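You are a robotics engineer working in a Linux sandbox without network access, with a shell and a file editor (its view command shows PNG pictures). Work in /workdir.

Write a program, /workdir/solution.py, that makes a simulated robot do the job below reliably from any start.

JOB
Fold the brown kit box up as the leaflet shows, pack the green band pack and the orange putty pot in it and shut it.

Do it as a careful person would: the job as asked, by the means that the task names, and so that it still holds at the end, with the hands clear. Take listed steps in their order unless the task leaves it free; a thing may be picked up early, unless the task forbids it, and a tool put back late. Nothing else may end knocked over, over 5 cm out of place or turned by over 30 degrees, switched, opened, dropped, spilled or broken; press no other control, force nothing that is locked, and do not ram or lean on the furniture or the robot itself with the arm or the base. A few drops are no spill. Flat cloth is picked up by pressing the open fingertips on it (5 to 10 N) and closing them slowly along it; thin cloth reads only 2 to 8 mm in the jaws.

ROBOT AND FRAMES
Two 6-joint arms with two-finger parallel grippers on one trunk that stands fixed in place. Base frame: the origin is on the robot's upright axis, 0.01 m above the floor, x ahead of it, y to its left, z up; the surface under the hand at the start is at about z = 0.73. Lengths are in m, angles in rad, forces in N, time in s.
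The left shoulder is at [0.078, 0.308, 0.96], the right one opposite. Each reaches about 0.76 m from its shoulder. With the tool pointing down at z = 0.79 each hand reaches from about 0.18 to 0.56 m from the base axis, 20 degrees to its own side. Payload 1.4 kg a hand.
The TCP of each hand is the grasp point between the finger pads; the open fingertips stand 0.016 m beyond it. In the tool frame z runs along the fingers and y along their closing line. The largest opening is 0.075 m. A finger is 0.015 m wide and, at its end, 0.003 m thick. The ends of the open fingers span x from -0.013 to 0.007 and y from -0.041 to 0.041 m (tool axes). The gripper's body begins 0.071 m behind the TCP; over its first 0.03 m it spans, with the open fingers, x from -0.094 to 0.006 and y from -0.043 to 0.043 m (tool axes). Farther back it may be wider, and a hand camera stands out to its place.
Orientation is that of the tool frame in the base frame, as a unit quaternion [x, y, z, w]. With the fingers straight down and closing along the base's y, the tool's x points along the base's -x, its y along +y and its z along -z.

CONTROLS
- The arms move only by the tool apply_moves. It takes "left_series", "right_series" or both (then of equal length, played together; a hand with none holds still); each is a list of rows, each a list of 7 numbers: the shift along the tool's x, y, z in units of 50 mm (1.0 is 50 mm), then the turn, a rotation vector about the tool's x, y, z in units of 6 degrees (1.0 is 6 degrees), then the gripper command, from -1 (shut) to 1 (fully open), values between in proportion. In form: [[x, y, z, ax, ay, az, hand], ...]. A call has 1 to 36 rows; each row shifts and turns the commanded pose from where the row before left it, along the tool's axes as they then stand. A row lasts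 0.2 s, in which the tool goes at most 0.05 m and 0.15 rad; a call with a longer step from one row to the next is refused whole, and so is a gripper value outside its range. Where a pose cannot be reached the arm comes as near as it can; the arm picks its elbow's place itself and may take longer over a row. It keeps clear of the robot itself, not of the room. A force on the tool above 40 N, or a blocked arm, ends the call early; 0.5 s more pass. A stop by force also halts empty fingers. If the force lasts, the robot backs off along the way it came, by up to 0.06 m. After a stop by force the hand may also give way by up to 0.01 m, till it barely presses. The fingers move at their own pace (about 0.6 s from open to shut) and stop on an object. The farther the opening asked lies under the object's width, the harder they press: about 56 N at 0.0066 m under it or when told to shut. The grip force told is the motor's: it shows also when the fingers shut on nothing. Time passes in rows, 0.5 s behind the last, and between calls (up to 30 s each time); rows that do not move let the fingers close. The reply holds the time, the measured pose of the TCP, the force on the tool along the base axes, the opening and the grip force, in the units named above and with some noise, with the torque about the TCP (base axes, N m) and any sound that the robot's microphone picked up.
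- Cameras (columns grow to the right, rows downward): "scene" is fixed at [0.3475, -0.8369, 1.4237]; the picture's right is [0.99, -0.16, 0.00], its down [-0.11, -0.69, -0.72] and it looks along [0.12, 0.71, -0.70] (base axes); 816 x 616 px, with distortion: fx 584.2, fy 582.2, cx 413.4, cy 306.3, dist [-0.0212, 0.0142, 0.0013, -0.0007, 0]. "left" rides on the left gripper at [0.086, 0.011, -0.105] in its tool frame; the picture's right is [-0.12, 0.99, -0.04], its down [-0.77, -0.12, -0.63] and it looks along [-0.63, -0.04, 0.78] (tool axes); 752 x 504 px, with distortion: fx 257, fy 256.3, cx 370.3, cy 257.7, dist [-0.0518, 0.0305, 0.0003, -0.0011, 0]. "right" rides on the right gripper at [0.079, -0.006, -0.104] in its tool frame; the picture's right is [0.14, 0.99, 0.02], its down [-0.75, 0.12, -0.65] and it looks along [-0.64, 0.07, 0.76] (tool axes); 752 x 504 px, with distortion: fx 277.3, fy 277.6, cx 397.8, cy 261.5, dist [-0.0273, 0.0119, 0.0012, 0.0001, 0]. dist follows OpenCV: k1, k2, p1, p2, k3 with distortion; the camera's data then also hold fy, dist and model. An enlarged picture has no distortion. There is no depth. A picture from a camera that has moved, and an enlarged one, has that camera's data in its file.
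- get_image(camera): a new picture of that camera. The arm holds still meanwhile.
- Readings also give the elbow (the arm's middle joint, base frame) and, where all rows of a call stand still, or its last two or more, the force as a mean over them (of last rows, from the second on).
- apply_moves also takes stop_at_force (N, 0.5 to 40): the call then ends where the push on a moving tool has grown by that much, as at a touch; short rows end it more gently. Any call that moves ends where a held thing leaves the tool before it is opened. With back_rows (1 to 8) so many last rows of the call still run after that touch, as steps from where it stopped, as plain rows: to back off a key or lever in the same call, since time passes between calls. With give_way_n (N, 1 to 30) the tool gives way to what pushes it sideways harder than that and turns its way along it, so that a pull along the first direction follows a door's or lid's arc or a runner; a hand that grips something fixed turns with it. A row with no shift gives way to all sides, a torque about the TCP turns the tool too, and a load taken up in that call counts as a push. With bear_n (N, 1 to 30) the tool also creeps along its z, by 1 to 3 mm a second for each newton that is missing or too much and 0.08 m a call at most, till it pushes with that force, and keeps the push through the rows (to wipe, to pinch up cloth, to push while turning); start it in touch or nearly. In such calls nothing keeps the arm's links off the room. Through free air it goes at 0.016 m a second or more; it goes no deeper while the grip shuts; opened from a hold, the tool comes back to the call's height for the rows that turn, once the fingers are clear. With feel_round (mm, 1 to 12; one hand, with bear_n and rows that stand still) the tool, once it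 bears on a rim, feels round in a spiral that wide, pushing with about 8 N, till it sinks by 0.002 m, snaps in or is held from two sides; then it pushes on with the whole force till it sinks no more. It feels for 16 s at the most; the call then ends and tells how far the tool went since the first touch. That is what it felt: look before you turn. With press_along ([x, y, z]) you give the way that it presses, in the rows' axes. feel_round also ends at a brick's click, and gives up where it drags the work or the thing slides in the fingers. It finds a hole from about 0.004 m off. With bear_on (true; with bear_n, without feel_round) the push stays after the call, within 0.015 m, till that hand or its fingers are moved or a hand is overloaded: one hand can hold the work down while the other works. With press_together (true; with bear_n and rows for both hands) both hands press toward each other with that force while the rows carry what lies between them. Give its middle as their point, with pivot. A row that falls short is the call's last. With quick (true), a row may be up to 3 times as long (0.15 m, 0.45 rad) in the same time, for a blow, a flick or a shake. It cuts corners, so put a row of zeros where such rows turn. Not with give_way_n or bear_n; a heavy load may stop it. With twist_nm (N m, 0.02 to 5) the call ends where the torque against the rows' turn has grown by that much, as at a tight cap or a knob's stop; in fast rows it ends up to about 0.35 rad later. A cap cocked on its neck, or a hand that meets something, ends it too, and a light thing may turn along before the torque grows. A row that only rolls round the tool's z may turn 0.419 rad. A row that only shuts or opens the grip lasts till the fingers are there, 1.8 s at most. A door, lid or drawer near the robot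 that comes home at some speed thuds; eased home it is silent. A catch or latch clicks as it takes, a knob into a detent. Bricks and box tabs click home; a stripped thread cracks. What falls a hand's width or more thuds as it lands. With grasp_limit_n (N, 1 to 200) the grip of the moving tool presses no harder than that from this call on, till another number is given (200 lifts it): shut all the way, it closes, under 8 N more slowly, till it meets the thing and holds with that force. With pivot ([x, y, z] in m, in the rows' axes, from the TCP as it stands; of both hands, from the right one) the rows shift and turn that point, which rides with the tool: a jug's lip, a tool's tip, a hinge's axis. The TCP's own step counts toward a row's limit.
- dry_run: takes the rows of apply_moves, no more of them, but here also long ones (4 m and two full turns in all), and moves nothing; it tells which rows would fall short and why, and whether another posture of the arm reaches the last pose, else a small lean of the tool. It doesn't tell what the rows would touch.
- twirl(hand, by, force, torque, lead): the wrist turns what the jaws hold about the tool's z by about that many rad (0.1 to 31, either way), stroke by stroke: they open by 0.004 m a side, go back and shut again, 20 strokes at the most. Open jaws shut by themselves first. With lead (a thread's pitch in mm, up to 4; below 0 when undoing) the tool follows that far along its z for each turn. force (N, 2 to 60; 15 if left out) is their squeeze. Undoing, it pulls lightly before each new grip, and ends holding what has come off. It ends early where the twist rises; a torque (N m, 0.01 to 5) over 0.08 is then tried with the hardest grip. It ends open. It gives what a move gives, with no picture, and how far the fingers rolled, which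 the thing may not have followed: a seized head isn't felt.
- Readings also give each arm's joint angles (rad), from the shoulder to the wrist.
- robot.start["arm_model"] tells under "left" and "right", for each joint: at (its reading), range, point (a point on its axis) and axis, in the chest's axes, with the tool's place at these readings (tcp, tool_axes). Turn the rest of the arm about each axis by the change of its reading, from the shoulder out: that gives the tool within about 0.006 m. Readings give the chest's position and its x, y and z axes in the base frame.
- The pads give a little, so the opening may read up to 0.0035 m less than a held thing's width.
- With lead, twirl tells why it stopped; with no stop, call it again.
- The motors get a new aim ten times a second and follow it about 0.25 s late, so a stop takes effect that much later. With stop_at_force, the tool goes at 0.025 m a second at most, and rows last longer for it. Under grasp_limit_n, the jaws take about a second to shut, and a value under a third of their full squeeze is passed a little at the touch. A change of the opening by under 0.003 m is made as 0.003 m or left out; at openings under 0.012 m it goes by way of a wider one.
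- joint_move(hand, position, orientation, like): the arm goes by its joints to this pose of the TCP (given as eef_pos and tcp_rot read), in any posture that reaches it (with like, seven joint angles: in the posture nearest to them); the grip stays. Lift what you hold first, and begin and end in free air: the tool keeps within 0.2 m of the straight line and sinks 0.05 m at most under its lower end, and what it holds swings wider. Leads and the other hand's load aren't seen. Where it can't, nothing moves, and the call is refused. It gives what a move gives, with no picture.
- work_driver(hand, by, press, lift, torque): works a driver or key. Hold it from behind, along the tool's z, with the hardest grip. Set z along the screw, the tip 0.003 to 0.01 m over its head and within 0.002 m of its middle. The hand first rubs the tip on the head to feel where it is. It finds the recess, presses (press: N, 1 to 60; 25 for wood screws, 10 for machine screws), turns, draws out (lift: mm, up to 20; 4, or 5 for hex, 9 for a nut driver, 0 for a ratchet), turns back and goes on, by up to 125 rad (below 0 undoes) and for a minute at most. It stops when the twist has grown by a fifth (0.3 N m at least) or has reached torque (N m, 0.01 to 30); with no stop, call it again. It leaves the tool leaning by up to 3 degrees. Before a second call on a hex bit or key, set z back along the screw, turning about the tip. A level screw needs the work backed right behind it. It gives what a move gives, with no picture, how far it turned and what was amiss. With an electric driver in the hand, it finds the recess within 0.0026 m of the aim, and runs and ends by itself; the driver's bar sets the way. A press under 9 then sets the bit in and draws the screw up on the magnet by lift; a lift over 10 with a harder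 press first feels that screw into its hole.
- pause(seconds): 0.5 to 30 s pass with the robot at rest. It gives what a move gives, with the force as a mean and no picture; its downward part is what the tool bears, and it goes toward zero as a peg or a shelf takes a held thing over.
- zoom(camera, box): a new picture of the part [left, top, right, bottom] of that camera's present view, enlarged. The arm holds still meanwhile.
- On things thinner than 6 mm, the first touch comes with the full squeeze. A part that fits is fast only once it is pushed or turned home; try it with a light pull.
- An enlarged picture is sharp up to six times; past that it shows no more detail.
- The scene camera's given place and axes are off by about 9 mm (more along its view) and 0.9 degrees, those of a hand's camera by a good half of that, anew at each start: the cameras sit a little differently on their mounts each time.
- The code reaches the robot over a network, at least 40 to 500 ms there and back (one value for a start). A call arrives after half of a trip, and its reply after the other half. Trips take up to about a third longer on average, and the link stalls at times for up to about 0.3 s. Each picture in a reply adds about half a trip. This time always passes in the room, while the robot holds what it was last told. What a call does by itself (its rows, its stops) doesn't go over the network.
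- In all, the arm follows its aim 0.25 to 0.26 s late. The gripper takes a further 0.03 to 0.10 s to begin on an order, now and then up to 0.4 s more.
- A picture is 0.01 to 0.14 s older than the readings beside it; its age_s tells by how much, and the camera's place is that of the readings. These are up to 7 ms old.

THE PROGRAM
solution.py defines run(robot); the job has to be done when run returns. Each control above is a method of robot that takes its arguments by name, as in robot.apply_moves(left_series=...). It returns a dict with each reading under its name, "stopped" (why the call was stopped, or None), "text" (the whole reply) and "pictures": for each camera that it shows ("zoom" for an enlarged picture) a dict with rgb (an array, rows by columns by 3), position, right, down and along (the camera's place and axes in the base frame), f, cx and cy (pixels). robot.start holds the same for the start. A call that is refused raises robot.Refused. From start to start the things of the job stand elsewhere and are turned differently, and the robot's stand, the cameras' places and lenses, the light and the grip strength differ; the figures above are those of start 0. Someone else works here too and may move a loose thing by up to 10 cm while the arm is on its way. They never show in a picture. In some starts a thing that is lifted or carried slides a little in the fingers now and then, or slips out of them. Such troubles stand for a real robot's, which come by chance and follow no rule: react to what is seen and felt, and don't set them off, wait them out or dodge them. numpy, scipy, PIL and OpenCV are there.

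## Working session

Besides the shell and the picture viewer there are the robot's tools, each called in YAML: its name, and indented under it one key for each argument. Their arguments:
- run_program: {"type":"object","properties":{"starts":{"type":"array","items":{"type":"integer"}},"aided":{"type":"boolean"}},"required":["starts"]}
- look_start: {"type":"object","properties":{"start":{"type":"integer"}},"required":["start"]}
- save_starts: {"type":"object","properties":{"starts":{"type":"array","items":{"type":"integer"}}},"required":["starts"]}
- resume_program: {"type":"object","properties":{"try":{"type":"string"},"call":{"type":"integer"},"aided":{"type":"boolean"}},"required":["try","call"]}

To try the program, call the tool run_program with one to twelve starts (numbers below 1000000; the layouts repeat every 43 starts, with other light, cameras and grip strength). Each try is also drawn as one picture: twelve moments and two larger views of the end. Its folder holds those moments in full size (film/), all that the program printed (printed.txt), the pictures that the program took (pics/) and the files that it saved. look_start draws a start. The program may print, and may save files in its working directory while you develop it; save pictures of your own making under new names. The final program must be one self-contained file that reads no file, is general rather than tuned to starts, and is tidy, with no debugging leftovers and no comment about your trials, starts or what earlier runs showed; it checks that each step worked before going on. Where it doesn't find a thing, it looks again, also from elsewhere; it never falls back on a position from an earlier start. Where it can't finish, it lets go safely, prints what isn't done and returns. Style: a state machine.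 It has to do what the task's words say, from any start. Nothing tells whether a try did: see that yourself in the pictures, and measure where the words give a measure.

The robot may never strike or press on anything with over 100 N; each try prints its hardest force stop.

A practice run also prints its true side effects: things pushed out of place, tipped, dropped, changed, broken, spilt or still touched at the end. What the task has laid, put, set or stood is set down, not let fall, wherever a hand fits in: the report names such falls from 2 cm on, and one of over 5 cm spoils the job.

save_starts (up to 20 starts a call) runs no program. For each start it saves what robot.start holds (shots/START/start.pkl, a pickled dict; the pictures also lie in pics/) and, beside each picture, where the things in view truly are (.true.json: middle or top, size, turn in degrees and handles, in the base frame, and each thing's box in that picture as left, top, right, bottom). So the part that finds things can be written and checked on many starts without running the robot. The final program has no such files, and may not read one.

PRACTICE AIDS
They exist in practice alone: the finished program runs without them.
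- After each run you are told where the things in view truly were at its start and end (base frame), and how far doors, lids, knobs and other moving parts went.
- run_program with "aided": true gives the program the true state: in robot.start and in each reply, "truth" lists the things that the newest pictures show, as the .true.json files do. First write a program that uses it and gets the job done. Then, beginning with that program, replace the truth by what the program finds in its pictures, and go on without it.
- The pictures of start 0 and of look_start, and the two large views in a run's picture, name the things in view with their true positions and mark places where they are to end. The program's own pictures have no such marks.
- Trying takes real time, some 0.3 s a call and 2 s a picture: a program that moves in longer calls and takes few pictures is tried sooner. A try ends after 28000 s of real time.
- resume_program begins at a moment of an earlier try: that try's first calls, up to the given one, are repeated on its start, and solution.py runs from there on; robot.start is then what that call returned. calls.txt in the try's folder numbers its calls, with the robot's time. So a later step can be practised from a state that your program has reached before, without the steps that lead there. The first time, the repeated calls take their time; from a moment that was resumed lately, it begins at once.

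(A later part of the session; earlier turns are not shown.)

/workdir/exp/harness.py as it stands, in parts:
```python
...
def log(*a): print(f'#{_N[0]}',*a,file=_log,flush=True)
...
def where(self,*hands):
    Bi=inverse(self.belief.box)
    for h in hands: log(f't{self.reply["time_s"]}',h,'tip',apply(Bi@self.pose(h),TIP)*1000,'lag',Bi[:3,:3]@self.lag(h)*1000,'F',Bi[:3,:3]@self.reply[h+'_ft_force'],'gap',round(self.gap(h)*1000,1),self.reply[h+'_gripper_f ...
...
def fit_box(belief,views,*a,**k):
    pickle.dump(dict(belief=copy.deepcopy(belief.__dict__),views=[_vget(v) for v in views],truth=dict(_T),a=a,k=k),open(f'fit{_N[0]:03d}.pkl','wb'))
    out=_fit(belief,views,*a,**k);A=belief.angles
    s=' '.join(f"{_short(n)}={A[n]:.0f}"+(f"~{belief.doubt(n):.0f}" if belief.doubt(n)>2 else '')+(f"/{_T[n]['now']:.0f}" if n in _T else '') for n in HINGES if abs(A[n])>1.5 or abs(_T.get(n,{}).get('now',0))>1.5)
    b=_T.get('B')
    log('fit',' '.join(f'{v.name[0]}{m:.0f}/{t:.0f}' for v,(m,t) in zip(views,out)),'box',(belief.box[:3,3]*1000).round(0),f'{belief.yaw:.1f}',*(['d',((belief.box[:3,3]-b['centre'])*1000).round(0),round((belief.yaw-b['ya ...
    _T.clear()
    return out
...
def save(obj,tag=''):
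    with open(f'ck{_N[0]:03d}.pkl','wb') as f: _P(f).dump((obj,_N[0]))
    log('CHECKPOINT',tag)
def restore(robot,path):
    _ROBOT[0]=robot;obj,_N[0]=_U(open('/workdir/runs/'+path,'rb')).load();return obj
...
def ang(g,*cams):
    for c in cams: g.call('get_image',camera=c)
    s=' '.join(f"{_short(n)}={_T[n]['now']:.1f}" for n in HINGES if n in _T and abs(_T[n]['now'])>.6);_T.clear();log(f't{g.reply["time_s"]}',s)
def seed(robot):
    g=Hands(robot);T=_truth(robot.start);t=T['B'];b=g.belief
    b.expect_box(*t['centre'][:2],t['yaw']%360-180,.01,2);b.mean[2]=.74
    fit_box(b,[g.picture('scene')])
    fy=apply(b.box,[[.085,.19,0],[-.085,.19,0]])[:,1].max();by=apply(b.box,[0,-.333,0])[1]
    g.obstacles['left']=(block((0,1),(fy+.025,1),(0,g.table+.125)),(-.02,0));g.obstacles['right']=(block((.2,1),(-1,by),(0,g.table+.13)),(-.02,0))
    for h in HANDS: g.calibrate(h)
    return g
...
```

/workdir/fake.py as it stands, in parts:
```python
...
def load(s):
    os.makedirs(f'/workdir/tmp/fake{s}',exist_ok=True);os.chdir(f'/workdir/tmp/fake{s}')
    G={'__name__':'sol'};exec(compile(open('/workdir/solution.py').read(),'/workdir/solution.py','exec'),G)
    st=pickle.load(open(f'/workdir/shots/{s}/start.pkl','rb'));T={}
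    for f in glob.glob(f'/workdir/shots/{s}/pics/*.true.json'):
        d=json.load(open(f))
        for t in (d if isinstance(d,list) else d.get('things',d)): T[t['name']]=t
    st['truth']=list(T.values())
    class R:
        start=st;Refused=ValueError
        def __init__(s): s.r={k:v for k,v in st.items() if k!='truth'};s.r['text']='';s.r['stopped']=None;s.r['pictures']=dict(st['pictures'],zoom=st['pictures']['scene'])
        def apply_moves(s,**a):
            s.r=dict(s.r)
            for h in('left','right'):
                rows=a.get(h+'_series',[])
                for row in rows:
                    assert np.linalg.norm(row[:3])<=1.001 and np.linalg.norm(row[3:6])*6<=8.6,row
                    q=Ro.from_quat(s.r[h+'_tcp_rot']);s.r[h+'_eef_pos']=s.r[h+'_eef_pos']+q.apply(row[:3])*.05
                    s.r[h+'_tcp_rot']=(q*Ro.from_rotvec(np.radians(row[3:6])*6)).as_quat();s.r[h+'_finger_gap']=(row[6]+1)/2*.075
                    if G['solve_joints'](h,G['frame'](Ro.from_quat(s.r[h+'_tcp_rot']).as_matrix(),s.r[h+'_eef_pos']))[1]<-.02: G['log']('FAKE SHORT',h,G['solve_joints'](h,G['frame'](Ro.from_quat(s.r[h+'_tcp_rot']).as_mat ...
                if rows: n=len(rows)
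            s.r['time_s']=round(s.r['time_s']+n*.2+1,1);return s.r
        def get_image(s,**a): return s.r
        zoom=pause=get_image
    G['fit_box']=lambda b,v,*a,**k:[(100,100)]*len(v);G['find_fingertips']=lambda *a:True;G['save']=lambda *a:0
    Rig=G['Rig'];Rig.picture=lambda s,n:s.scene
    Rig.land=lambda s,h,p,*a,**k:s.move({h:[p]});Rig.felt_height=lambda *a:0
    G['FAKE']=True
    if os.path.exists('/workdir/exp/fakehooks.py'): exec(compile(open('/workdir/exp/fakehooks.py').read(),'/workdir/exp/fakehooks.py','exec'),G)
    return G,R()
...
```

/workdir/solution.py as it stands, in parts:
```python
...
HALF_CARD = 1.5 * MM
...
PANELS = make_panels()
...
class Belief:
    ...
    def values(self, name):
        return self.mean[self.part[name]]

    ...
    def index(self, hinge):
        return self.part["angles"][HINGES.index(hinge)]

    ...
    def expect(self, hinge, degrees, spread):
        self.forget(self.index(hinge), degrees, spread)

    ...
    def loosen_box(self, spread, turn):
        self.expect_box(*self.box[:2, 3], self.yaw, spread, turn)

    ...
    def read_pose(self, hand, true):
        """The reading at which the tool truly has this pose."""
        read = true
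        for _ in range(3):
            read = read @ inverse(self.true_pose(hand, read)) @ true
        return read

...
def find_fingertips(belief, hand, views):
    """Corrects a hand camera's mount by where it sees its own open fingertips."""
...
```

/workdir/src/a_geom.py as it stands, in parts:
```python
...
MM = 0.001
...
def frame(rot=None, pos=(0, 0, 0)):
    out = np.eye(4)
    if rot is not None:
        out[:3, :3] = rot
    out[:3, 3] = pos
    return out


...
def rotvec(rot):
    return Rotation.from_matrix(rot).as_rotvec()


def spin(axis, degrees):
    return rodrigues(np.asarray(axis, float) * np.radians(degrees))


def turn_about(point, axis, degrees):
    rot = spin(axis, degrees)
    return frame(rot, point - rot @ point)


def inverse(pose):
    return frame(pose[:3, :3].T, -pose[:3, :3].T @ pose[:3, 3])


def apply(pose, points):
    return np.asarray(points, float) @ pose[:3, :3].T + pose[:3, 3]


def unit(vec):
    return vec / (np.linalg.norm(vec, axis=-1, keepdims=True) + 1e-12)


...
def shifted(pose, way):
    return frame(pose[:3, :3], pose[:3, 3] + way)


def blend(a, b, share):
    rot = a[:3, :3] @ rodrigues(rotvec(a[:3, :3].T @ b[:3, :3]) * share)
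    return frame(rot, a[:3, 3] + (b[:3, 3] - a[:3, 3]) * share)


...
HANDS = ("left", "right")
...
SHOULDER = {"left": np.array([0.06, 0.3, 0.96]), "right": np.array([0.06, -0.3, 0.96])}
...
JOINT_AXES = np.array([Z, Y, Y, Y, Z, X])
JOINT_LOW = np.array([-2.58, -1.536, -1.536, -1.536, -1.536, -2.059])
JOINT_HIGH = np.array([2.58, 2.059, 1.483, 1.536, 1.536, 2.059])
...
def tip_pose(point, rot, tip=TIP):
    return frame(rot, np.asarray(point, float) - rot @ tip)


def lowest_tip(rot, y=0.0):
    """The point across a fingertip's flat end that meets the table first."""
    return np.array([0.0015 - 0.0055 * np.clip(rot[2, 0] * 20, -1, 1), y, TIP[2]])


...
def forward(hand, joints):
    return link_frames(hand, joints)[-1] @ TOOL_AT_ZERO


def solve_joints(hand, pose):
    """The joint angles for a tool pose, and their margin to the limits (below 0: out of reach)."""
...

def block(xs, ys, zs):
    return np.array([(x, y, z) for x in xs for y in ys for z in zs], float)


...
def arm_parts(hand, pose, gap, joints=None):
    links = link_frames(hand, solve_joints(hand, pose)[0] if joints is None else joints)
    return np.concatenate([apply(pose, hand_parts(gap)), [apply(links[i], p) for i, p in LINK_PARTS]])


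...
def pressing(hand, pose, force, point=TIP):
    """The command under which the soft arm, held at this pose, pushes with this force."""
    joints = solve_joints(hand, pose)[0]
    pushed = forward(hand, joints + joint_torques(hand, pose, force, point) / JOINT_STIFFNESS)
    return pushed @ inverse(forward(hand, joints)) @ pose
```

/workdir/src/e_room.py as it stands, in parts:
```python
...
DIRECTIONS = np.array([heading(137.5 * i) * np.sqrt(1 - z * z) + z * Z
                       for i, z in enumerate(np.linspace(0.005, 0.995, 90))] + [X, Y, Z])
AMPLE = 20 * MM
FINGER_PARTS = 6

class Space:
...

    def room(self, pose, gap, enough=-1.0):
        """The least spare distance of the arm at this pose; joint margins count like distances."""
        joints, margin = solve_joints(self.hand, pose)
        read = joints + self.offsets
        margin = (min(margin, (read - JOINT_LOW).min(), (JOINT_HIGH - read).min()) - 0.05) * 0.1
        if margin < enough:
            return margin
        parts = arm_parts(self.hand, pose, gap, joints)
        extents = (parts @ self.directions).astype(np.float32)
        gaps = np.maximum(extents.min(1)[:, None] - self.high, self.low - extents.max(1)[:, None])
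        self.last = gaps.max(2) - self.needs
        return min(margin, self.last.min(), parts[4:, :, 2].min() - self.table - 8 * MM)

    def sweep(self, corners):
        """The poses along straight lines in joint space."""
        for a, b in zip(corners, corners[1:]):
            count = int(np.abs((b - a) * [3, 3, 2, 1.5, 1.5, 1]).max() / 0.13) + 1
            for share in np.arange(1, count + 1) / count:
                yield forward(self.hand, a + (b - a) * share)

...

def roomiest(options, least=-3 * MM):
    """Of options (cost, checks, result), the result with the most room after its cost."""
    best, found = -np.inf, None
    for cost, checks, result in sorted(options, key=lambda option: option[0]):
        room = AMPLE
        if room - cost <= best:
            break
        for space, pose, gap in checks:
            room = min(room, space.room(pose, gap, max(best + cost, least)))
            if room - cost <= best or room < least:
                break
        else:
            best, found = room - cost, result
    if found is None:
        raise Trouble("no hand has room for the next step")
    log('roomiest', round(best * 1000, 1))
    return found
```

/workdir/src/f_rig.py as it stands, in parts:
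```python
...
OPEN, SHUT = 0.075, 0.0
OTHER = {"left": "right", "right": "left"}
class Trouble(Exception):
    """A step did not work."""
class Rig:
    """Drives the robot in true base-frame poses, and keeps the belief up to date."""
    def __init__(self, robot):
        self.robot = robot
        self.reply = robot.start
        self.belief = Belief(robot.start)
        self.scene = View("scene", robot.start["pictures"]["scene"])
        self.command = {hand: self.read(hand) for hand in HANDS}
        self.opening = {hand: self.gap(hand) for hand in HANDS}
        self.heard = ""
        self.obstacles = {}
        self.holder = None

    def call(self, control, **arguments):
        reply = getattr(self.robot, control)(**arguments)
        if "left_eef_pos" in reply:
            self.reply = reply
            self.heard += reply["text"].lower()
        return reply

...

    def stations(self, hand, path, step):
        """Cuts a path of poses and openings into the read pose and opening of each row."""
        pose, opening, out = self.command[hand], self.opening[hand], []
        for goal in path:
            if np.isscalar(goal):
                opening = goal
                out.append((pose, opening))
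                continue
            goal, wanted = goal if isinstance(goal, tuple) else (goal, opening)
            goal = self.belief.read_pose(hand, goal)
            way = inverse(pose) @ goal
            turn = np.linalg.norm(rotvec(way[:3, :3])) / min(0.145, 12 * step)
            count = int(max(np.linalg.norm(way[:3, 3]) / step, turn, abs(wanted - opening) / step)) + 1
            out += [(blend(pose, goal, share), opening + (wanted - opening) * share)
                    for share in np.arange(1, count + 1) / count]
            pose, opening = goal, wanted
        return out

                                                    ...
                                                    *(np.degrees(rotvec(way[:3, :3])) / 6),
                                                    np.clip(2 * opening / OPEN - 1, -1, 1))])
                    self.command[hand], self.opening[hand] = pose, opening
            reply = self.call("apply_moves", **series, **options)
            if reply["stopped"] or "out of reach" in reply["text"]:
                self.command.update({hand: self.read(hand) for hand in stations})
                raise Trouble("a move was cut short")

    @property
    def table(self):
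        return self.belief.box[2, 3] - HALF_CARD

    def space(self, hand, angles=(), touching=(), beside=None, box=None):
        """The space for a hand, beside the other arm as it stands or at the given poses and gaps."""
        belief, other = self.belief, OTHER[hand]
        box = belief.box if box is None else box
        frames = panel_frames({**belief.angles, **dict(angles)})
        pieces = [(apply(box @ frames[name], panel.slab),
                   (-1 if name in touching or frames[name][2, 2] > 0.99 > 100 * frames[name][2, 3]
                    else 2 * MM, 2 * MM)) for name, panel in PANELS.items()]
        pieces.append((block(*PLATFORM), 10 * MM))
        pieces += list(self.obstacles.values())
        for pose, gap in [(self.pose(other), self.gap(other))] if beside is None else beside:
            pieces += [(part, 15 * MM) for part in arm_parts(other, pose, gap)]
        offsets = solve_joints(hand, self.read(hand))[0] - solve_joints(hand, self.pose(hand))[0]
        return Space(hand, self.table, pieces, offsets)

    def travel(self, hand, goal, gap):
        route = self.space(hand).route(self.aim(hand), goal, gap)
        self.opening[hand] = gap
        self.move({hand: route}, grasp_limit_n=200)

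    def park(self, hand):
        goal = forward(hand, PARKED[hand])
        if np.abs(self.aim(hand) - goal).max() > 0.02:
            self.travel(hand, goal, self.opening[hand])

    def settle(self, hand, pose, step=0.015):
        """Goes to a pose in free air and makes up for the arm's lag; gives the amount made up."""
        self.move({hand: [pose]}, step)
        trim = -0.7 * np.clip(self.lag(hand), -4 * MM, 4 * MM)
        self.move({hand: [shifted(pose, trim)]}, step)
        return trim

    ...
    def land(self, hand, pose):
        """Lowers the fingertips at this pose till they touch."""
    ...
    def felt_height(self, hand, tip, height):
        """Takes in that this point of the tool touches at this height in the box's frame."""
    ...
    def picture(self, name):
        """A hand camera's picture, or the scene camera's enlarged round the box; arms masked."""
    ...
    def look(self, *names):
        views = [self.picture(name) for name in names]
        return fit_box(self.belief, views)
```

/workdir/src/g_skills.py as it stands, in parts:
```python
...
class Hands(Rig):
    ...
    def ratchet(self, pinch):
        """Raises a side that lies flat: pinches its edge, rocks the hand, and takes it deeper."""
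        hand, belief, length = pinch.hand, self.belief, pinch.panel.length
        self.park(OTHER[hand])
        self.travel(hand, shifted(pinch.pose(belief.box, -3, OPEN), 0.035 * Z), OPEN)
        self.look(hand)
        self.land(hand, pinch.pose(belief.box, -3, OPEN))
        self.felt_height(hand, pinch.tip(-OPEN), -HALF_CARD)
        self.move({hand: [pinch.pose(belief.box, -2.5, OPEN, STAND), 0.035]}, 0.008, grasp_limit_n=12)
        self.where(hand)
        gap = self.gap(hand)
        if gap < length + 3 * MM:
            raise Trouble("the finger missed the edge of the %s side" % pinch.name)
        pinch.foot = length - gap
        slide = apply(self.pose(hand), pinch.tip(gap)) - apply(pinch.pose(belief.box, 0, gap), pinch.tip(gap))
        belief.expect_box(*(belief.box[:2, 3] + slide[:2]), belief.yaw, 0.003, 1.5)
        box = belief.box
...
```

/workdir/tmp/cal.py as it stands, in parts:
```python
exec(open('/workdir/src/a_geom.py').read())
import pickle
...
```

View /workdir/tmp/m.png

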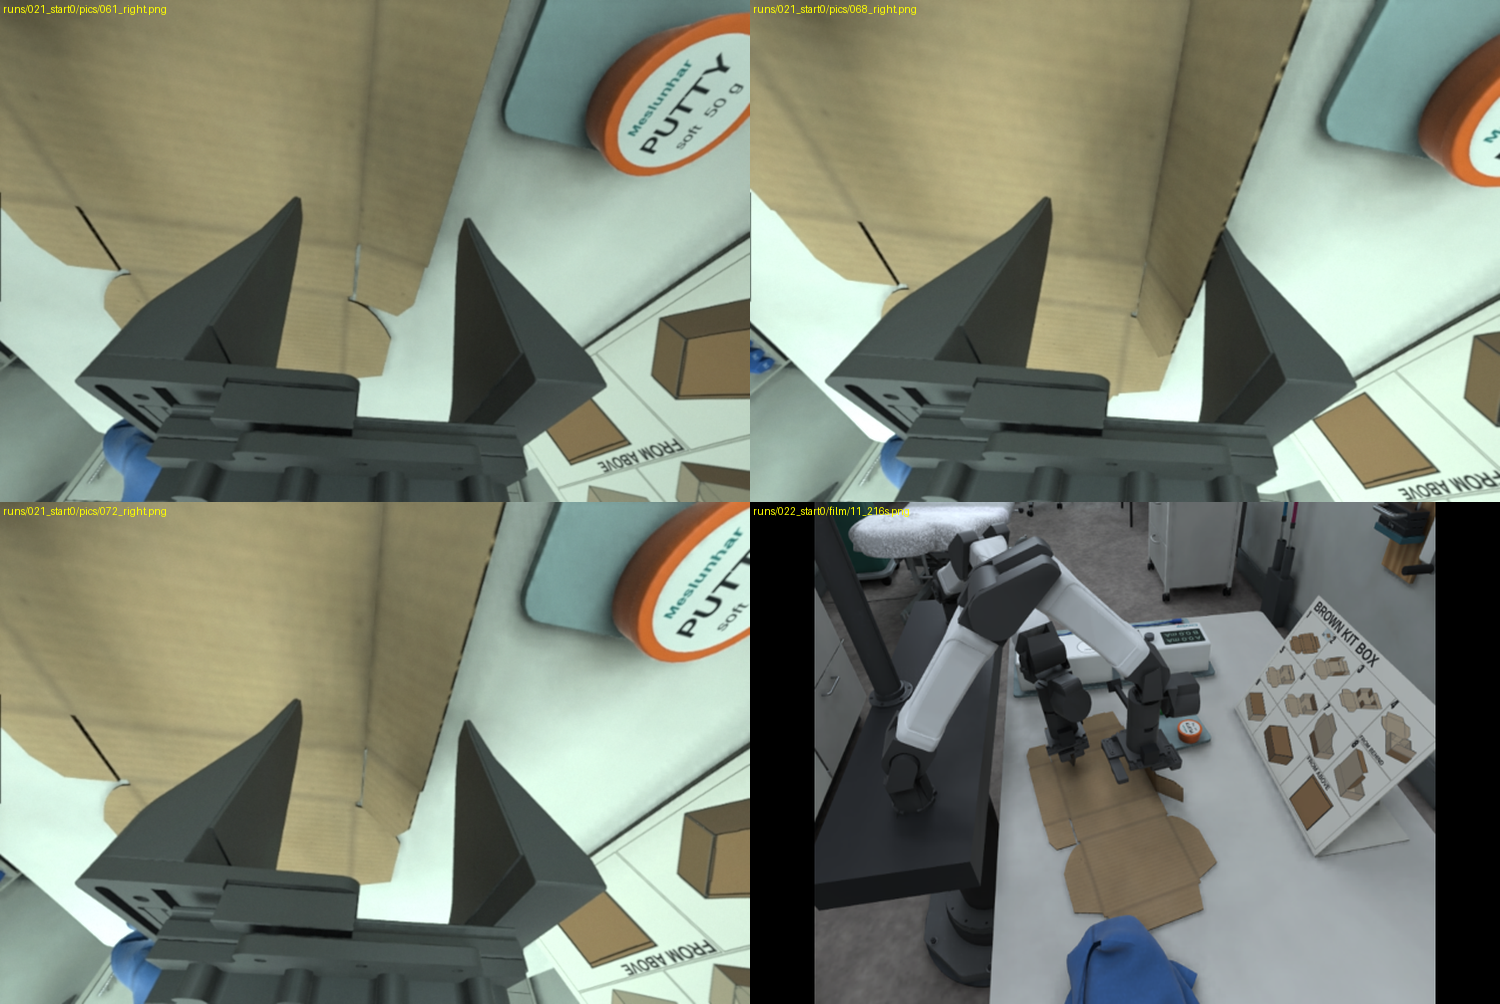

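```bash
cd /workdir && cp src/g_skills.py tmp/g_skills_old.py && python3 - <<'EOF'
s=open('src/e_room.py').read()
a=s.index('    def room(self');b=s.index('    def sweep')
s=s[:a]+'''    def reach(self, pose):
        """The joints for a pose, and their margin to the limits, counted like a distance."""
        joints, margin = solve_joints(self.hand, pose)
        read = joints + self.offsets
        margin = min(margin, (read - JOINT_LOW).min(), (JOINT_HIGH - read).min())
        return joints, (margin - 0.05) * 0.1

    def room(self, pose, gap, enough=-1.0):
        """The least spare distance of the arm at this pose."""
        joints, margin = self.reach(pose)
        if margin < enough:
            return margin
        parts = arm_parts(self.hand, pose, round(gap, 3), joints)
        extents = (parts @ self.directions).astype(np.float32)
        gaps = np.maximum(extents.min(1)[:, None] - self.high, self.low - extents.max(1)[:, None])
        self.last = gaps.max(2) - self.needs
        return min(margin, self.last.min(), parts[4:, :, 2].min() - self.table - 8 * MM)

'''+s[b:]
a=s.index('def roomiest')
s=s[:a]+'''class Option:
    """A way to do a step: its cost, the poses that need room, and the commands that go beyond them."""

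    def __init__(self, result, cost, checks):
        self.result, self.cost, self.checks = result, cost, checks
        self.stands = []

    @functools.cached_property
    def score(self):
        room = AMPLE
        for space, pose, gap, *commands in self.checks:
            room = min(room, space.room(pose, gap, TIGHT), *(space.reach(c)[1] + 4 * MM for c in commands))
            if room < TIGHT:
                return -np.inf
            self.stands += [(space.hand, p, round(gap, 3)) for p in (pose, *commands)]
        return room - AMPLE - self.cost

    @functools.cached_property
    def extents(self):
        parts = np.concatenate([arm_parts(*stand) for stand in self.stands])
        extents = (parts @ DIRECTIONS.T).astype(np.float32)
        return extents.min(1), extents.max(1)

    def distance(self, other):
        (low, high), (other_low, other_high) = self.extents, other.extents
        return np.maximum(low[:, None] - other_high, other_low - high[:, None]).max(2).min()


def roomiest(options):
    """The result of the option with the most room after its cost."""
    best, found = -np.inf, None
    for option in sorted(options, key=lambda option: option.cost):
        if -option.cost > best and option.score > best:
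            best, found = option.score, option.result
    if found is None:
        raise Trouble("the hand has no room for the next step")
    log('roomiest', round(best * 1000, 1))
    return found


def roomiest_pair(firsts, seconds, cost):
    """The results of two options, one for each hand, that leave the most room together."""
    best, found = -np.inf, None
    firsts, seconds = (sorted(options, key=lambda option: -option.score) for options in (firsts, seconds))
    for first in firsts:
        for second in seconds:
            score = first.score + second.score
            if score <= best:
                break
            score -= cost(first.result, second.result)
            if first.result.hand != second.result.hand and score > best:
                room = min(first.distance(second) - ARM_CLEARANCE, AMPLE)
                if room > 0 and score + room - AMPLE > best:
                    best, found = score + room - AMPLE, (first.result, second.result)
    if found is None:
        raise Trouble("the hands have no room for the next step")
    log('roomiest', round(best * 1000, 1), *found)
    return found
'''
s=s.replace('AMPLE = 20 * MM\n','AMPLE, TIGHT, ARM_CLEARANCE = 20 * MM, -2 * MM, 15 * MM\n')
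open('src/e_room.py','w').write(s)
s=open('src/f_rig.py').read()
s=s.replace('(part, 15 * MM)','(part, ARM_CLEARANCE)').replace('self.holder = None','self.hold = None')
s=s.replace("""            goal = self.belief.read_pose(hand, goal)
""","""            goal = within_reach(hand, self.belief.read_pose(hand, goal))
""")
open('src/f_rig.py','w').write(s)
s=open('src/a_geom.py').read()
s=s.replace('''def block(''','''def within_reach(hand, pose):
    joints, margin = solve_joints(hand, pose)
    return pose if margin > 0.02 else forward(hand, np.clip(joints, JOINT_LOW + 0.02, JOINT_HIGH - 0.02))


def block(''')
s=s.replace("JOINT_LOW = np.array([-2.58, -1.536, -1.536,","JOINT_LOW = np.array([-2.58, -1.536, -1.12,")
open('src/a_geom.py','w').write(s)
EOF
cat > src/g_strokes.py <<'EOF'


# ----------------------------------------------------------------------------
# Strokes: where a hand is, in the box's frame, at each angle of the panel that it folds
# ----------------------------------------------------------------------------

PLAY = 4 * MM
FINGER = 3 * MM


def panel_frame(name, angles):
    if name == "floor":
        return np.eye(4)
    panel = PANELS[name]
    return panel_frame(panel.parent, angles) @ turn_about(panel.hinge, panel.axis, angles.get(name, 0.0))


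class Hold:
    """Shut fingers that press flat card onto the table."""

    def __init__(self, hand, spot, rot):
        self.hand, self.spot, self.tip = hand, np.r_[spot, 0] * MM, lowest_tip(rot)
        self.local = tip_pose(self.spot + HALF_CARD * Z, rot, self.tip)

    def __repr__(self):
        return f"Hold {self.hand} {self.spot*1000} lean {np.degrees(-self.local[:2,2])} x {self.local[:2,0]}"


class Stroke:
    """The jaws stand across the hinge of a base panel; the outer finger is the one beyond it."""

    radius = 38 * MM

    def __init__(self, hand, base, along, flip, pitch):
        self.hand, self.base, self.along, self.flip = hand, PANELS[base], along, flip
        across = flip * self.base.outward
        self.upright = spin(self.base.outward, pitch) @ np.array([np.cross(Z, across), across, -Z]).T
        self.cost = abs(pitch) * 0.25 * MM + abs(along) * 0.03
        self.text = f"{type(self).__name__} {hand} {base} along {along} flip {flip} pitch {pitch}"

    def __repr__(self):
        return self.text + f" lean {getattr(self,'lean','')} gap {getattr(self,'gap','')}"

    def attitude(self, lean):
        return spin(self.base.axis, lean) @ self.upright

    def outer_tip(self, gap):
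        return lowest_tip(self.upright, self.flip * gap / 2)

    def inner_tip(self, gap):
        return self.outer_tip(-gap)

    def command(self, box, angle, force):
        """The pose and opening under which the working finger pushes with this force."""
        point, rot, gap, way = self.station(angle)
        pose = box @ tip_pose(point + way * [1, 1, 0] * PLAY * min(force, 1), rot, self.tip(gap))
        return pressing(self.hand, pose, box[:3, :3] @ way * force, self.tip(gap)), gap

    def clear(self, box, angle, back, up=0.0):
        """The pose and opening with the working finger drawn back from the card."""
        point, rot, gap, way = self.station(angle)
        return box @ tip_pose(point - unit(way * [1, 1, 0]) * back + up * Z, rot, self.tip(gap)), gap

    def progress(self, box, pose, gap, near):
        tip, angles = apply(inverse(box) @ pose, self.tip(gap)), near + np.arange(-40, 41)
        misses = [np.linalg.norm(point + way * [1, 1, 0] * PLAY - tip)
                  for point, _, _, way in map(self.station, angles)]
        return angles[np.argmin(misses)], min(misses)


class Push(Stroke):
    """The outer finger carries the edge of the last of some hinged panels up and over."""

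    def __init__(self, hand, along, flip, pitch, lean, gap, hinges, keys, depth):
        super().__init__(hand, hinges[-1], along, flip, pitch)
        self.lean, self.gap, self.hinges, self.depth = lean, gap, hinges, depth
        self.keys, self.touching, self.tip = np.array(keys, float), hinges, self.outer_tip

    def angles(self, angle):
        return {name: np.interp(angle, self.keys.sum(1), key) for name, key in zip(self.hinges, self.keys.T)}

    def station(self, angle):
        pose, rot = panel_frame(self.hinges[-1], self.angles(angle)), self.attitude(self.lean)
        edge = apply(pose, self.base.spot(self.base.length, self.along, -HALF_CARD))
        depth = np.interp(angle, (60, 90), (min(self.depth, 14 * MM), 14 * MM))
        point = edge - depth * spin(self.base.axis, max(angle, 90 + self.lean)) @ self.base.outward
        return point, rot, self.gap, spin(self.base.axis, max(angle, 90 - angle / 3)) @ Z


class Prise(Push):
    """The outer fingertip presses against the cut edge of flat card and lifts it by friction."""

    def station(self, angle):
        return *super().station(angle)[:3], spin(self.base.axis, 90 + max(angle - 16, -angle / 4)) @ Z


class Tuck(Stroke):
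    """The inner finger takes an ear round, and the jaws squeeze it towards its side."""

    def __init__(self, hand, flip, pitch, lean, ear):
        self.name, self.ear, self.lean = ear, PANELS[ear], lean
        super().__init__(hand, self.ear.parent, 0.0, flip, pitch)
        self.touching, self.tip = (ear, self.ear.parent), self.inner_tip

    def angles(self, angle):
        return {self.ear.parent: 90 + self.lean, self.name: angle}

    def station(self, angle):
        pose, rot = panel_frame(self.name, self.angles(angle)), self.attitude(self.lean)
        side, way = panel_frame(self.ear.parent, self.angles(angle)), pose[:3, 2]
        finger = np.array([(x, -self.flip * y, z) for z, back, thick in ((16, -4, 3), (0, -18, 6))
                           for x in (back, 7) for y in (0, thick)]) * MM
        finger = (finger - self.tip(0)) @ rot.T
        point = apply(pose, self.ear.spot(self.radius, 0, -HALF_CARD) + 5 * MM * self.base.outward)
        outward = pose[:3, :3] @ self.ear.outward
        point = point - outward * (finger @ outward).mean() - way * (finger @ way).max()
        gap = apply(inverse(side), point)[2] + HALF_CARD + np.interp(angle, (112, 135), (20 * MM, 0))
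        return point, rot, np.clip(gap, 15 * MM, OPEN), way


class Roll(Push):
    """The inner finger takes the inner wall over and down while the outer one backs the front wall."""

    def __init__(self, hand, along, flip, pitch, lean, keys):
        super().__init__(hand, along, flip, pitch, lean, None, FRONT, keys, None)
        self.tip, self.touching = self.inner_tip, FRONT + ("near front ear", "far front ear")

    def station(self, angle):
        pose = panel_frame("inner", self.angles(angle))
        lean = self.lean * np.interp(angle, (90, 150, 180, 235, 268), (0.5, 1, 1, 0.45, 0))
        across = spin(self.base.axis, lean) @ Y
        point = apply(pose, self.base.spot(32 * MM, self.along, -HALF_CARD))
        point = point + across * np.interp(angle - lean, (150, 200), (FINGER, 0))
        wall = PANELS["front"].hinge[1] + HALF_CARD + np.interp(angle, (90, 150, 185), (60 * MM, 35 * MM, 0))
        way = spin(self.base.axis, angle - 25) @ Z * np.interp(angle, (170, 200), (1, 0))
        return point, self.attitude(lean), np.clip((wall - point[1]) / across[1], 13 * MM, OPEN), way


FRONT = ("front", "rim", "inner")
BACK = ("back", "lid")
EOF
git init -q . 2>/dev/null; rm src/g_skills.py; cat > src/h_skills.py <<'EOF'


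# ----------------------------------------------------------------------------
# Handling card
# ----------------------------------------------------------------------------

PITCHES = (0, 12, -12, 24, -24, 36, -36)
PRISE_FORCE, PRISE_ANGLE = 9.0, 42
ELASTIC = 11.5


def grid(xs, ys):
    return list(itertools.product(xs, ys))


class Hands(Rig):
    """The ways in which the robot handles the box."""

    keep = 0.64

    def hold_options(self, spots, force):
        box, options = self.belief.box, []
        for hand in HANDS:
            space = self.space(hand, beside=[])
            away = 90 if hand == "left" else 270
            for spot, yaw, lean, towards in itertools.product(spots, range(0, 360, 45), (12, 26, 40), (0, -45, 45)):
                hold = Hold(hand, spot, attitude(yaw, away + towards - self.belief.yaw, lean))
                pose = box @ hold.local
                if space.reach(pose)[1] > TIGHT:
                    checks = [(space, pose, SHUT, pressing(hand, pose, -force * Z, hold.tip)),
                              (space, shifted(pose, 0.03 * Z), SHUT)]
                    options.append(Option(hold, lean * 0.25 * MM, checks))
        held = self.hold and self.hold.result
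        if held and any(np.allclose(held.spot[:2] / MM, spot) for spot in spots):
            options.append(Option(held, -5 * MM, [(self.space(held.hand, beside=[]), self.pose(held.hand),
                                                   SHUT, self.aim(held.hand))]))
        return options

    def stroke_options(self, strokes, stages):
        """Each stage is an angle of the stroke and the force with which the finger pushes there."""
        box, spaces = self.belief.box, {}

        def checks(stroke):
            for number, (angle, force) in enumerate(stages):
                angles = stroke.angles(angle)
                key = (stroke.hand, *angles.items())
                if key not in spaces:
                    spaces[key] = self.space(stroke.hand, angles, stroke.touching, [])
                yield spaces[key], *stroke.clear(box, angle, 0), stroke.command(box, angle, force)[0]
                if number == 0:
                    for up in (0, 0.035):
                        yield spaces[key], *stroke.clear(box, angle, 8 * MM, up)

        return [Option(stroke, stroke.cost, checks(stroke)) for stroke in strokes]

    def take_places(self, strokes, stages, spots, force):
        """Chooses a stroke, holds the box down for it and brings the other hand over its start."""
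        def off_line(stroke, hold):
            lever = (hold.spot - stroke.base.spot(0, stroke.along)) @ stroke.base.axis
            return abs(lever) * 0.025 * stages[0][1]

        stroke, hold = roomiest_pair(self.stroke_options(strokes, stages), self.hold_options(spots, force), off_line)
        if hold is not self.hold:
            self.lift_off()
            self.hold_down(hold, force)
        self.travel(stroke.hand, *stroke.clear(self.belief.box, stages[0][0], 8 * MM, 0.035))
        self.look(stroke.hand)
        return stroke

    def hold_down(self, hold, force):
        hand = hold.hand
        self.park(OTHER[hand])
        self.travel(hand, shifted(self.belief.box @ hold.local, 0.03 * Z), SHUT)
        self.look(hand)
        self.land(hand, self.belief.box @ hold.local)
        self.felt_height(hand, hold.tip, HALF_CARD)
        self.hold, hold.pose = hold, self.belief.box @ hold.local
        hold.force = force
        self.move({hand: [self.brace(0 * Z)]}, 0.01)
        self.where(hand)
        self.belief.loosen_box(3 * MM, 1)

    def brace(self, push):
        """The holding hand's command against a push that is given in the box's frame."""
        hold = self.hold
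        force = -0.7 * self.belief.box[:3, :3] @ (push * [1, 1, 0]) - hold.force * Z
        return pressing(hold.hand, hold.pose, force, hold.tip)

    def lift_off(self):
        if self.hold:
            hand, self.hold = self.hold.hand, None
            self.move({hand: [self.pose(hand), shifted(self.pose(hand), 0.04 * Z)]}, 0.015)
            self.belief.loosen_box(4 * MM, 1.5)

    def work(self, stroke, stages, step=0.012):
        """Runs a stroke through these angles and forces, with the holding hand bracing against it."""
        box, rows = self.belief.box, []
        for angle, force in stages:
            rows.append({stroke.hand: stroke.command(box, angle, force),
                         self.hold.hand: self.brace(stroke.station(angle)[3] * force)})
        self.move_together(rows, step)

    def drive(self, stroke, angle, goal, force):
        """Takes a stroke on to the goal, pushing harder as long as the finger falls behind."""
        hand = stroke.hand
        for _ in range(int((goal - angle) / 6) + 6):
            aim = min(angle + 16, goal)
            self.work(stroke, [((angle + aim) / 2, force), (aim, force)])
            angle, miss = stroke.progress(self.belief.box, self.pose(hand), self.gap(hand), aim)
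            log('drive', round(aim), round(angle), round(force, 1), round(miss * 1000))
            if angle > goal - 3:
                break
            force = np.clip(force + 150 * stroke.radius * np.radians(aim - angle), 0, 10)
        return angle, force

    def ease_off(self, stroke, angle, force, rest):
        """Lets the crease set, follows the card back to where it rests, and lifts the hand."""
        self.call("pause", seconds=4)
        self.where(stroke.hand);ang(self,stroke.hand)
        self.work(stroke, [(angle + (rest - angle) * share, min(force, 3) * (1 - share))
                           for share in np.linspace(0.1, 1, 7)], 0.02)
        self.move({stroke.hand: [stroke.clear(self.belief.box, rest, 10 * MM, up) for up in (0, 0.04)]}, 0.02)
        self.belief.loosen_box(4 * MM, 2)

    def pushes(self, kind, hinges, keys, depth=0.0):
        reach = np.ptp(PANELS[hinges[-1]].slab @ PANELS[hinges[-1]].axis) / 2
        panel = PANELS[hinges[-1]]
        edge = [(p - panel.hinge) @ panel.axis for p in panel.outline
                if (p - panel.hinge) @ panel.outward > panel.length - MM]
        alongs = np.linspace(min(edge) + 18 * MM, max(edge) - 18 * MM, 5).round(3)
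        if hinges == FRONT:
            alongs = (-0.015, 0.0, 0.015)
        return [kind(*choice, hinges, keys, depth)
                for choice in itertools.product(HANDS, alongs, (1, -1), PITCHES, (-7,), (0.04, OPEN))]

    def prise(self, hinges, keys, spots, force=PRISE_FORCE):
        stroke = self.take_places(self.pushes(Prise, hinges, keys), [(0, force), (PRISE_ANGLE, force)], spots, 24)
        hand, belief = stroke.hand, self.belief
        self.land(hand, stroke.clear(belief.box, 0, 7 * MM)[0])
        tip = stroke.tip(stroke.gap)
        self.felt_height(hand, tip, -HALF_CARD)
        rows = [(stroke.clear(belief.box, 0, 7 * MM), 0), (stroke.command(belief.box, 0, force + 1), force)]
        self.move_together([{hand: pressing(hand, pose, -3 * Z, tip),
                             OTHER[hand]: self.brace(-push * stroke.base.outward)} for (pose, _), push in rows], 0.01)
        self.where(hand)
        self.work(stroke, [(angle, force) for angle in np.linspace(0, PRISE_ANGLE, 7)[1:]], 0.025)
        self.ease_off(stroke, PRISE_ANGLE, force, 15)
        for name, angle in stroke.angles(14).items():
            belief.expect(name, angle, 6)
        self.look(hand)

    def push(self, hinges, keys, spots, peak, force=7.5):
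        belief = self.belief
        start = sum(belief.angles[name] for name in hinges)
        panel = PANELS[hinges[-1]]
        depth = apply(panel_frame(hinges[-1], belief.angles), panel.spot(panel.length))[2] - 2 * MM
        stages = [(start, force), (max(start, 90), 4), (peak, 4)]
        stroke = self.take_places(self.pushes(Push, hinges, keys, depth), stages, spots, 24)
        self.settle(stroke.hand, stroke.clear(belief.box, start, 8 * MM)[0])
        if start < 60:
            self.work(stroke, [(angle, np.interp(angle, (25, 60), (force, force * 0.6)))
                               for angle in np.linspace(start, 60, 8)])
        self.where(stroke.hand);ang(self,stroke.hand)
        angle, force = self.drive(stroke, max(start, 60), peak, force * 0.45)
        rests = {name: max(value - ELASTIC, 0) * self.keep for name, value in stroke.angles(angle).items()}
        self.ease_off(stroke, angle, force, sum(rests.values()))
        for name, value in rests.items():
            belief.expect(name, value, 8)
        self.look(stroke.hand)

    def tuck(self, ear, spots, peak):
        belief = self.belief
        start = belief.angles[ear] - 8
        strokes = [Tuck(*choice, ear) for choice in itertools.product(HANDS, (1, -1), PITCHES, (-9, -4))]
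        stroke = self.take_places(strokes, [(start, 1), (90, 1.5), (peak, 1.5)], spots, 15)
        self.settle(stroke.hand, stroke.clear(belief.box, start, 8 * MM)[0])
        self.work(stroke, [(angle, 1) for angle in np.linspace(start, 90, 8)], 0.02)
        angle, force = self.drive(stroke, 90, peak, 1.2)
        rest = (angle - ELASTIC) * self.keep
        self.ease_off(stroke, angle, force, rest)
        belief.expect(ear, rest, 8)
        belief.expect(PANELS[ear].parent, belief.angles[PANELS[ear].parent], 4)
        self.look(stroke.hand)

    def roll(self, spots):
        belief = self.belief
        now = [belief.angles[name] for name in FRONT]
        keys, start = [now, (75, 40, 40), (88, 46, 46), (90, 90, 90)], sum(now)
        strokes = [Roll(*choice, keys) for choice in
                   itertools.product(HANDS, (0, 0.015, -0.015), (1, -1), PITCHES, (-33, -26))]
        stroke = self.take_places(strokes, [(start, 1), (150, 3), (185, 3), (270, 0)], spots, 20)
        hand = stroke.hand
        self.settle(hand, stroke.clear(belief.box, start, 8 * MM)[0])
        angle, force = self.drive(stroke, start, 150, 1)
        self.where(hand);ang(self,hand)
        for a, b in ((150, 185), (185, 215), (215, 245), (245, 270)):
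            self.work(stroke, [(angle, force) for angle in np.linspace(a, b, 5)])
            self.where(hand);ang(self,hand)
        self.move({hand: [SHUT, SHUT]}, grasp_limit_n=25)
        self.where(hand);ang(self,hand)
        self.move({hand: [0.04, shifted(self.aim(hand), 0.07 * Z)]}, 0.02, grasp_limit_n=200)
        for name in FRONT:
            belief.expect(name, 90, 3)
        self.look(hand)

    def viewpoint(self, hand, target, turn, sway, height):
        way = (target - SHOULDER[hand]) * [1, 1, 0]
        bearing = np.degrees(np.arctan2(way[1], way[0]))
        space, options = self.space(hand), []
        for back, lean, higher in itertools.product((0, 0.04, 0.08, 0.12, -0.04), (5, 20, 35), (0, 0.03, 0.06)):
            rot = spin(unit(way), sway) @ attitude(bearing + turn, bearing + 180, lean)
            pose = tip_pose(target - unit(way) * back + (height + higher) * Z, rot)
            options.append(Option(pose, abs(back) / 10 + lean * 0.1 * MM + higher / 10, [(space, pose, OPEN)]))
        return roomiest(options)

    def calibrate(self, hand):
        self.park(OTHER[hand])
        views = []
        for spot, turn, sway, height in (((0, 0, 0), 70, 15, 0.16), ((0.04, 0, 0), 0, 0, 0.19),
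                                         ((0.06, 0.04, 0), -70, -15, 0.1)):
            self.travel(hand, self.viewpoint(hand, apply(self.belief.box, spot), turn, sway, height), OPEN)
            views.append(self.picture(hand))
        find_fingertips(self.belief, hand, views)
        for view in views:
            fit_box(self.belief, [view])
EOF
python3 - <<'EOF'
s=open('/workdir/src/h_skills.py').read()
s=s.replace("held = self.hold and self.hold.result","held = self.hold")
open('/workdir/src/h_skills.py','w').write(s)
s=open('/workdir/src/f_rig.py').read()
a=s.index('    def stations(');b=s.index('    @property\n    def table')
s=s[:a]+'''    def rows(self, goals, step):
        """Cuts goals into rows: for each hand its read pose and opening."""
        now, rows = {hand: (self.command[hand], self.opening[hand]) for hand in goals[0]}, []
        for goal in goals:
            ends, count = dict(now), 1
            for hand, end in goal.items():
                pose, opening = now[hand]
                if np.isscalar(end):
                    now[hand] = ends[hand] = pose, end
                    continue
                end, wanted = end if isinstance(end, tuple) else (end, opening)
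                ends[hand] = within_reach(hand, self.belief.read_pose(hand, end)), wanted
                way = inverse(pose) @ ends[hand][0]
                turn = np.linalg.norm(rotvec(way[:3, :3])) / min(0.145, 12 * step)
                count = max(count, int(max(np.linalg.norm(way[:3, 3]) / step, turn,
                                           abs(wanted - opening) / step)) + 1)
            rows += [{hand: (blend(pose, ends[hand][0], share), opening + (ends[hand][1] - opening) * share)
                      for hand, (pose, opening) in now.items()} for share in np.arange(1, count + 1) / count]
            now = ends
        return rows

    def move_together(self, goals, step=0.045, **options):
        """Takes the hands through goals; each gives a hand a pose, an opening, or both."""
        rows = self.rows(goals, step)
        for first in range(0, len(rows), 36):
            series = {hand + "_series": [] for hand in goals[0]}
            for row in rows[first:first + 36]:
                for hand, (pose, opening) in row.items():
                    way = inverse(self.command[hand]) @ pose
                    series[hand + "_series"].append([float(v) for v in (
                        *(way[:3, 3] / 0.05), *(np.degrees(rotvec(way[:3, :3])) / 6),
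                        np.clip(2 * opening / OPEN - 1, -1, 1))])
                    self.command[hand], self.opening[hand] = pose, opening
            reply = self.call("apply_moves", **series, **options)
            if reply["stopped"] or "out of reach" in reply["text"]:
                self.command.update({hand: self.read(hand) for hand in goals[0]})
                raise Trouble("a move was cut short")

    def move(self, hand, path, step=0.045, **options):
        self.move_together([{hand: goal} for goal in path], step, **options)

'''+s[b:]
import re
def fix(s):
    out='';i=0
    while True:
        j=s.find('self.move({',i)
        if j<0: return out+s[i:]
        k=j+len('self.move({');d=1;e=k
        while d:
            d+={'{':1,'}':-1}.get(s[e],0);e+=1
        h,rest=s[k:e-1].split(':',1)
        out+=s[i:j]+'self.move('+h+','+rest;i=e
open('/workdir/src/f_rig.py','w').write(fix(s))
s=open('/workdir/src/h_skills.py').read()
open('/workdir/src/h_skills.py','w').write(fix(s))
EOF
rm -rf .git; cat > exp/fakehooks.py <<'EOF'
_gap=Rig.gap
Rig.gap=lambda s,h:max(_gap(s,h),.002)
EOF
cat > exp/e15.py <<'EOF'
FLOOR=grid((-45,0,45),(-50,0,50))
def steps(g):
    S=[]
    for s in('far','near'):
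        S+=[lambda s=s:g.prise((s,),[(0,),(180,)],FLOOR),lambda s=s:g.push((s,),[(0,),(180,)],FLOOR,133)]
    wide=grid((-60,0,60),(-180,-110,-50,50,110))
    for e in('far back ear','near back ear','far front ear','near front ear'): S.append(lambda e=e:g.tuck(e,wide,143))
    sp=grid((-45,0,45),(-55,-30))
    S+=[lambda:g.prise(FRONT,[(0,0,0),(0,90,90)],sp,7),lambda:g.push(FRONT,[(0,0,0),(0,25,25),(10,29,29),(30,30,30),(50,33,33),(65,40,40),(85,48,48)],sp,175,4),lambda:g.roll(sp)]
    return S
def main(robot):
    g=seed(robot) if 'FAKE' in globals() else restore(robot,CK)
    for i,f in list(enumerate(steps(g)))[getattr(g,'step',0):]:
        f();g.step=i+1;save(g,g.step)
EOF
cat > mk <<'EOF'
#!/bin/bash
cd /workdir; cat src/[a-z]_*.py exp/harness.py $1 > solution.py; echo "CK='$2'" >> solution.py; python3 -m py_compile solution.py
EOF
./mk exp/e15.py 016_start0/ck015.pkl; python3 fake.py 0 10; grep roomiest tmp/fake0/log.txt
```

```text
0 cpu3 t56 n11 short0 -4 -8 -5 -0 -0 -0 -18
   run:1428 > main:1455 > <lambda>:1446 > prise:1278 > take_places:1206 > hold_down:1216 > <lambda>:32 TypeError: Rig.move() missing 1 required positional argument: 'path'
10 cpu2 t53 n11 short0 -7 -12 -4 -0 -2 -0 -17
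   run:1428 > main:1455 > <lambda>:1446 > prise:1278 > take_places:1206 > hold_down:1216 > <lambda>:32 TypeError: Rig.move() missing 1 required positional argument: 'path'
#1 roomiest -3.5
#2 roomiest -7.5
#3 roomiest -5.3
#5 roomiest -0.5
#6 roomiest -0.5
#7 roomiest -0.5
#8 roomiest -17.6 Prise right far along 0.03 flip 1 pitch 0 lean -7 gap 0.075 Hold left [-45.   0.   0.] lean [ 7.7 36. ] x [0.7 0.5]
```

```bash
cd /workdir && sed -i 's/s.move({h:\[p\]})/s.move(h,[p])/' fake.py && python3 fake.py 0 10; grep roomiest tmp/fake0/log.txt | tail -n +7
```

```text
0 cpu41 t439 n195 short0 -4 -8 -5 -0 -0 -0 -18 -26 -27 -33 -8 -6 -20 -43 -22 -44 -25
10 cpu29 t272 n113 short0 -7 -12 -4 -0 -2 -0 -17 -22 -16 -31 -12 -0 -32
   run:1428 > main:1455 > <lambda>:1448 > tuck:1316 > take_places:1203 > roomiest_pair:818 sol.Trouble: the hands have no room for the next step
#8 roomiest -17.6 Prise right far along 0.03 flip 1 pitch 0 lean -7 gap 0.075 Hold left [-45.   0.   0.] lean [ 7.7 36. ] x [0.7 0.5]
#21 roomiest -26.1 Push right far along -0.03 flip 1 pitch 12 lean -7 gap 0.04 Hold left [-45.  50.   0.] lean [ 7.7 36. ] x [0.7 0.5]
#38 roomiest -27.0 Prise right near along 0.0 flip -1 pitch -24 lean -7 gap 0.04 Hold left [45.  0.  0.] lean [-20.1  30.9] x [-0.6  0.5]
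#51 roomiest -33.4 Push right near along 0.0 flip -1 pitch -24 lean -7 gap 0.04 Hold left [ 0. 50.  0.] lean [ 5.2 24.6] x [-0.7  0.7]
#68 roomiest -8.4 Tuck right far along 0.0 flip 1 pitch 0 lean -4 gap  Hold left [ 0. 50.  0.] lean [-6.5 10. ] x [0.7 0.7]
#84 roomiest -5.8 Tuck right near along 0.0 flip 1 pitch 0 lean -4 gap  Hold left [  0. 110.   0.] lean [-6.5 10. ] x [-1. -0.]
#100 roomiest -19.9 Tuck right far along 0.0 flip 1 pitch 12 lean -4 gap  Hold left [-60. 110.   0.] lean [-6.5 10. ] x [-0.7 -0.7]
#116 roomiest -42.6 Tuck right near along 0.0 flip -1 pitch -24 lean -4 gap  Hold left [ 60. 110.   0.] lean [ 2.5 11.7] x [-1.  0.]
#132 roomiest -22.2 Prise left inner along -0.015 flip -1 pitch -12 lean -7 gap 0.075 Hold right [  0. -30.   0.] lean [-10.   -6.5] x [-1.  0.]
#146 roomiest -44.5 Push left inner along -0.015 flip -1 pitch -12 lean -7 gap 0.04 Hold right [  0. -55.   0.] lean [ -7.7 -36. ] x [-0.7 -0.5]
#169 roomiest -24.9 Roll left inner along -0.015 flip -1 pitch -12 lean -26 gap None Hold right [  0. -55.   0.] lean [ -2.5 -11.7] x [-0.7 -0.7]
```

resume_program:
  try: "016_start0"
  call: 15
  aided: true

```text
start 0: the program ran to its end; ended at 40 s after 0 calls; force stops 0; side effects: none; picture: runs/026_start0/film.png
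truly, at the start (base frame, m): brown kit box middle [0.387, -0.178, 0.732], turned -168.0 degrees; green band pack middle [0.556, 0.026, 0.749], turned 94.0 degrees; brown kit box inside top [0.388, -0.18, 0.733], turned -168.0 degrees; orange putty pot middle [0.591, -0.101, 0.752], turned 96.0 degrees; blue lead middle [0.452, 0.393, 0.743]; brown kit box right side middle [0.272, -0.202, 0.732], turned to -0.0 degrees (shut 90.0, open 0.0); red lead middle [0.452, 0.361, 0.743]; brown kit box back wall middle [0.409, -0.284, 0.732], turned to 0.0 degrees (shut 90.0, open 0.0); brown kit box right back ear middle [0.294, -0.307, 0.732], turned to -0.0 degrees (shut 90.0, open 0.0); black lead middle [0.453, 0.33, 0.743]; brown kit box front wall middle [0.366, -0.072, 0.732], turned to 0.1 degrees (shut 90.0, open 0.0); brown kit box right front ear middle [0.25, -0.097, 0.732], turned to 0.1 degrees (shut 90.0, open 0.0); blue plug middle [0.223, 0.39, 0.747], turned 90.0 degrees; red plug middle [0.224, 0.359, 0.747], turned -88.0 degrees; yellow lead middle [0.453, 0.299, 0.743]; brown kit box wall top middle [0.36, -0.043, 0.732], turned to 0.0 degrees (shut 90.0, open 0.0)
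truly, at the end (base frame, m): brown kit box middle [0.387, -0.178, 0.732], turned -168.0 degrees; green band pack middle [0.556, 0.026, 0.749], turned 94.0 degrees; brown kit box inside top [0.388, -0.18, 0.733], turned -168.0 degrees; orange putty pot middle [0.591, -0.101, 0.752], turned 96.0 degrees; brown kit box left side middle [0.503, -0.154, 0.732], turned to -0.0 degrees (shut 90.0, open 0.0); brown kit box front wall middle [0.366, -0.072, 0.732], turned to 0.1 degrees (shut 90.0, open 0.0); brown kit box left front ear middle [0.481, -0.049, 0.732], turned to 0.0 degrees (shut 90.0, open 0.0); brown kit box wall top middle [0.36, -0.043, 0.732], turned to 0.0 degrees (shut 90.0, open 0.0); brown kit box inner wall middle [0.354, -0.014, 0.732], turned to 0.0 degrees (shut 90.0, open 0.0); brown kit box back wall middle [0.409, -0.284, 0.732], turned to 0.0 degrees (shut 90.0, open 0.0); brown kit box left back ear middle [0.525, -0.26, 0.732], turned to -0.0 degrees (shut 90.0, open 0.0); brown kit box right side middle [0.272, -0.202, 0.732], turned to -0.0 degrees (shut 90.0, open 0.0); brown kit box right front ear middle [0.25, -0.097, 0.732], turned to 0.1 degrees (shut 90.0, open 0.0); kit goods board middle [0.57, -0.02, 0.735], turned -80.0 degrees; brown kit box right back ear middle [0.294, -0.307, 0.732], turned to -0.0 degrees (shut 90.0, open 0.0); blue plug middle [0.223, 0.39, 0.747], turned 90.0 degrees
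truly, parts that move: brown kit box right side turns from 90 (shut) to 0 (open) degrees: -0 at the start, -0 to -0 on the way, -0 at the end; brown kit box back wall turns from 90 (shut) to 0 (open) degrees: 0 at the start, 0 to 0 on the way, 0 at the end; brown kit box right back ear turns from 90 (shut) to 0 (open) degrees: -0 at the start, -0 to -0 on the way, -0 at the end; brown kit box front wall turns from 90 (shut) to 0 (open) degrees: 0.1 at the start, 0.1 to 0.1 on the way, 0.1 at the end; brown kit box right front ear turns from 90 (shut) to 0 (open) degrees: 0.1 at the start, 0.1 to 0.1 on the way, 0.1 at the end; brown kit box wall top turns from 90 (shut) to 0 (open) degrees: 0 at the start, 0 to 0 on the way, 0 at the end; brown kit box left side turns from 90 (shut) to 0 (open) degrees: -0 at the start, -0 to -0 on the way, -0 at the end; brown kit box left front ear turns from 90 (shut) to 0 (open) degrees: 0 at the start, 0 to 0 on the way, 0 at the end
```

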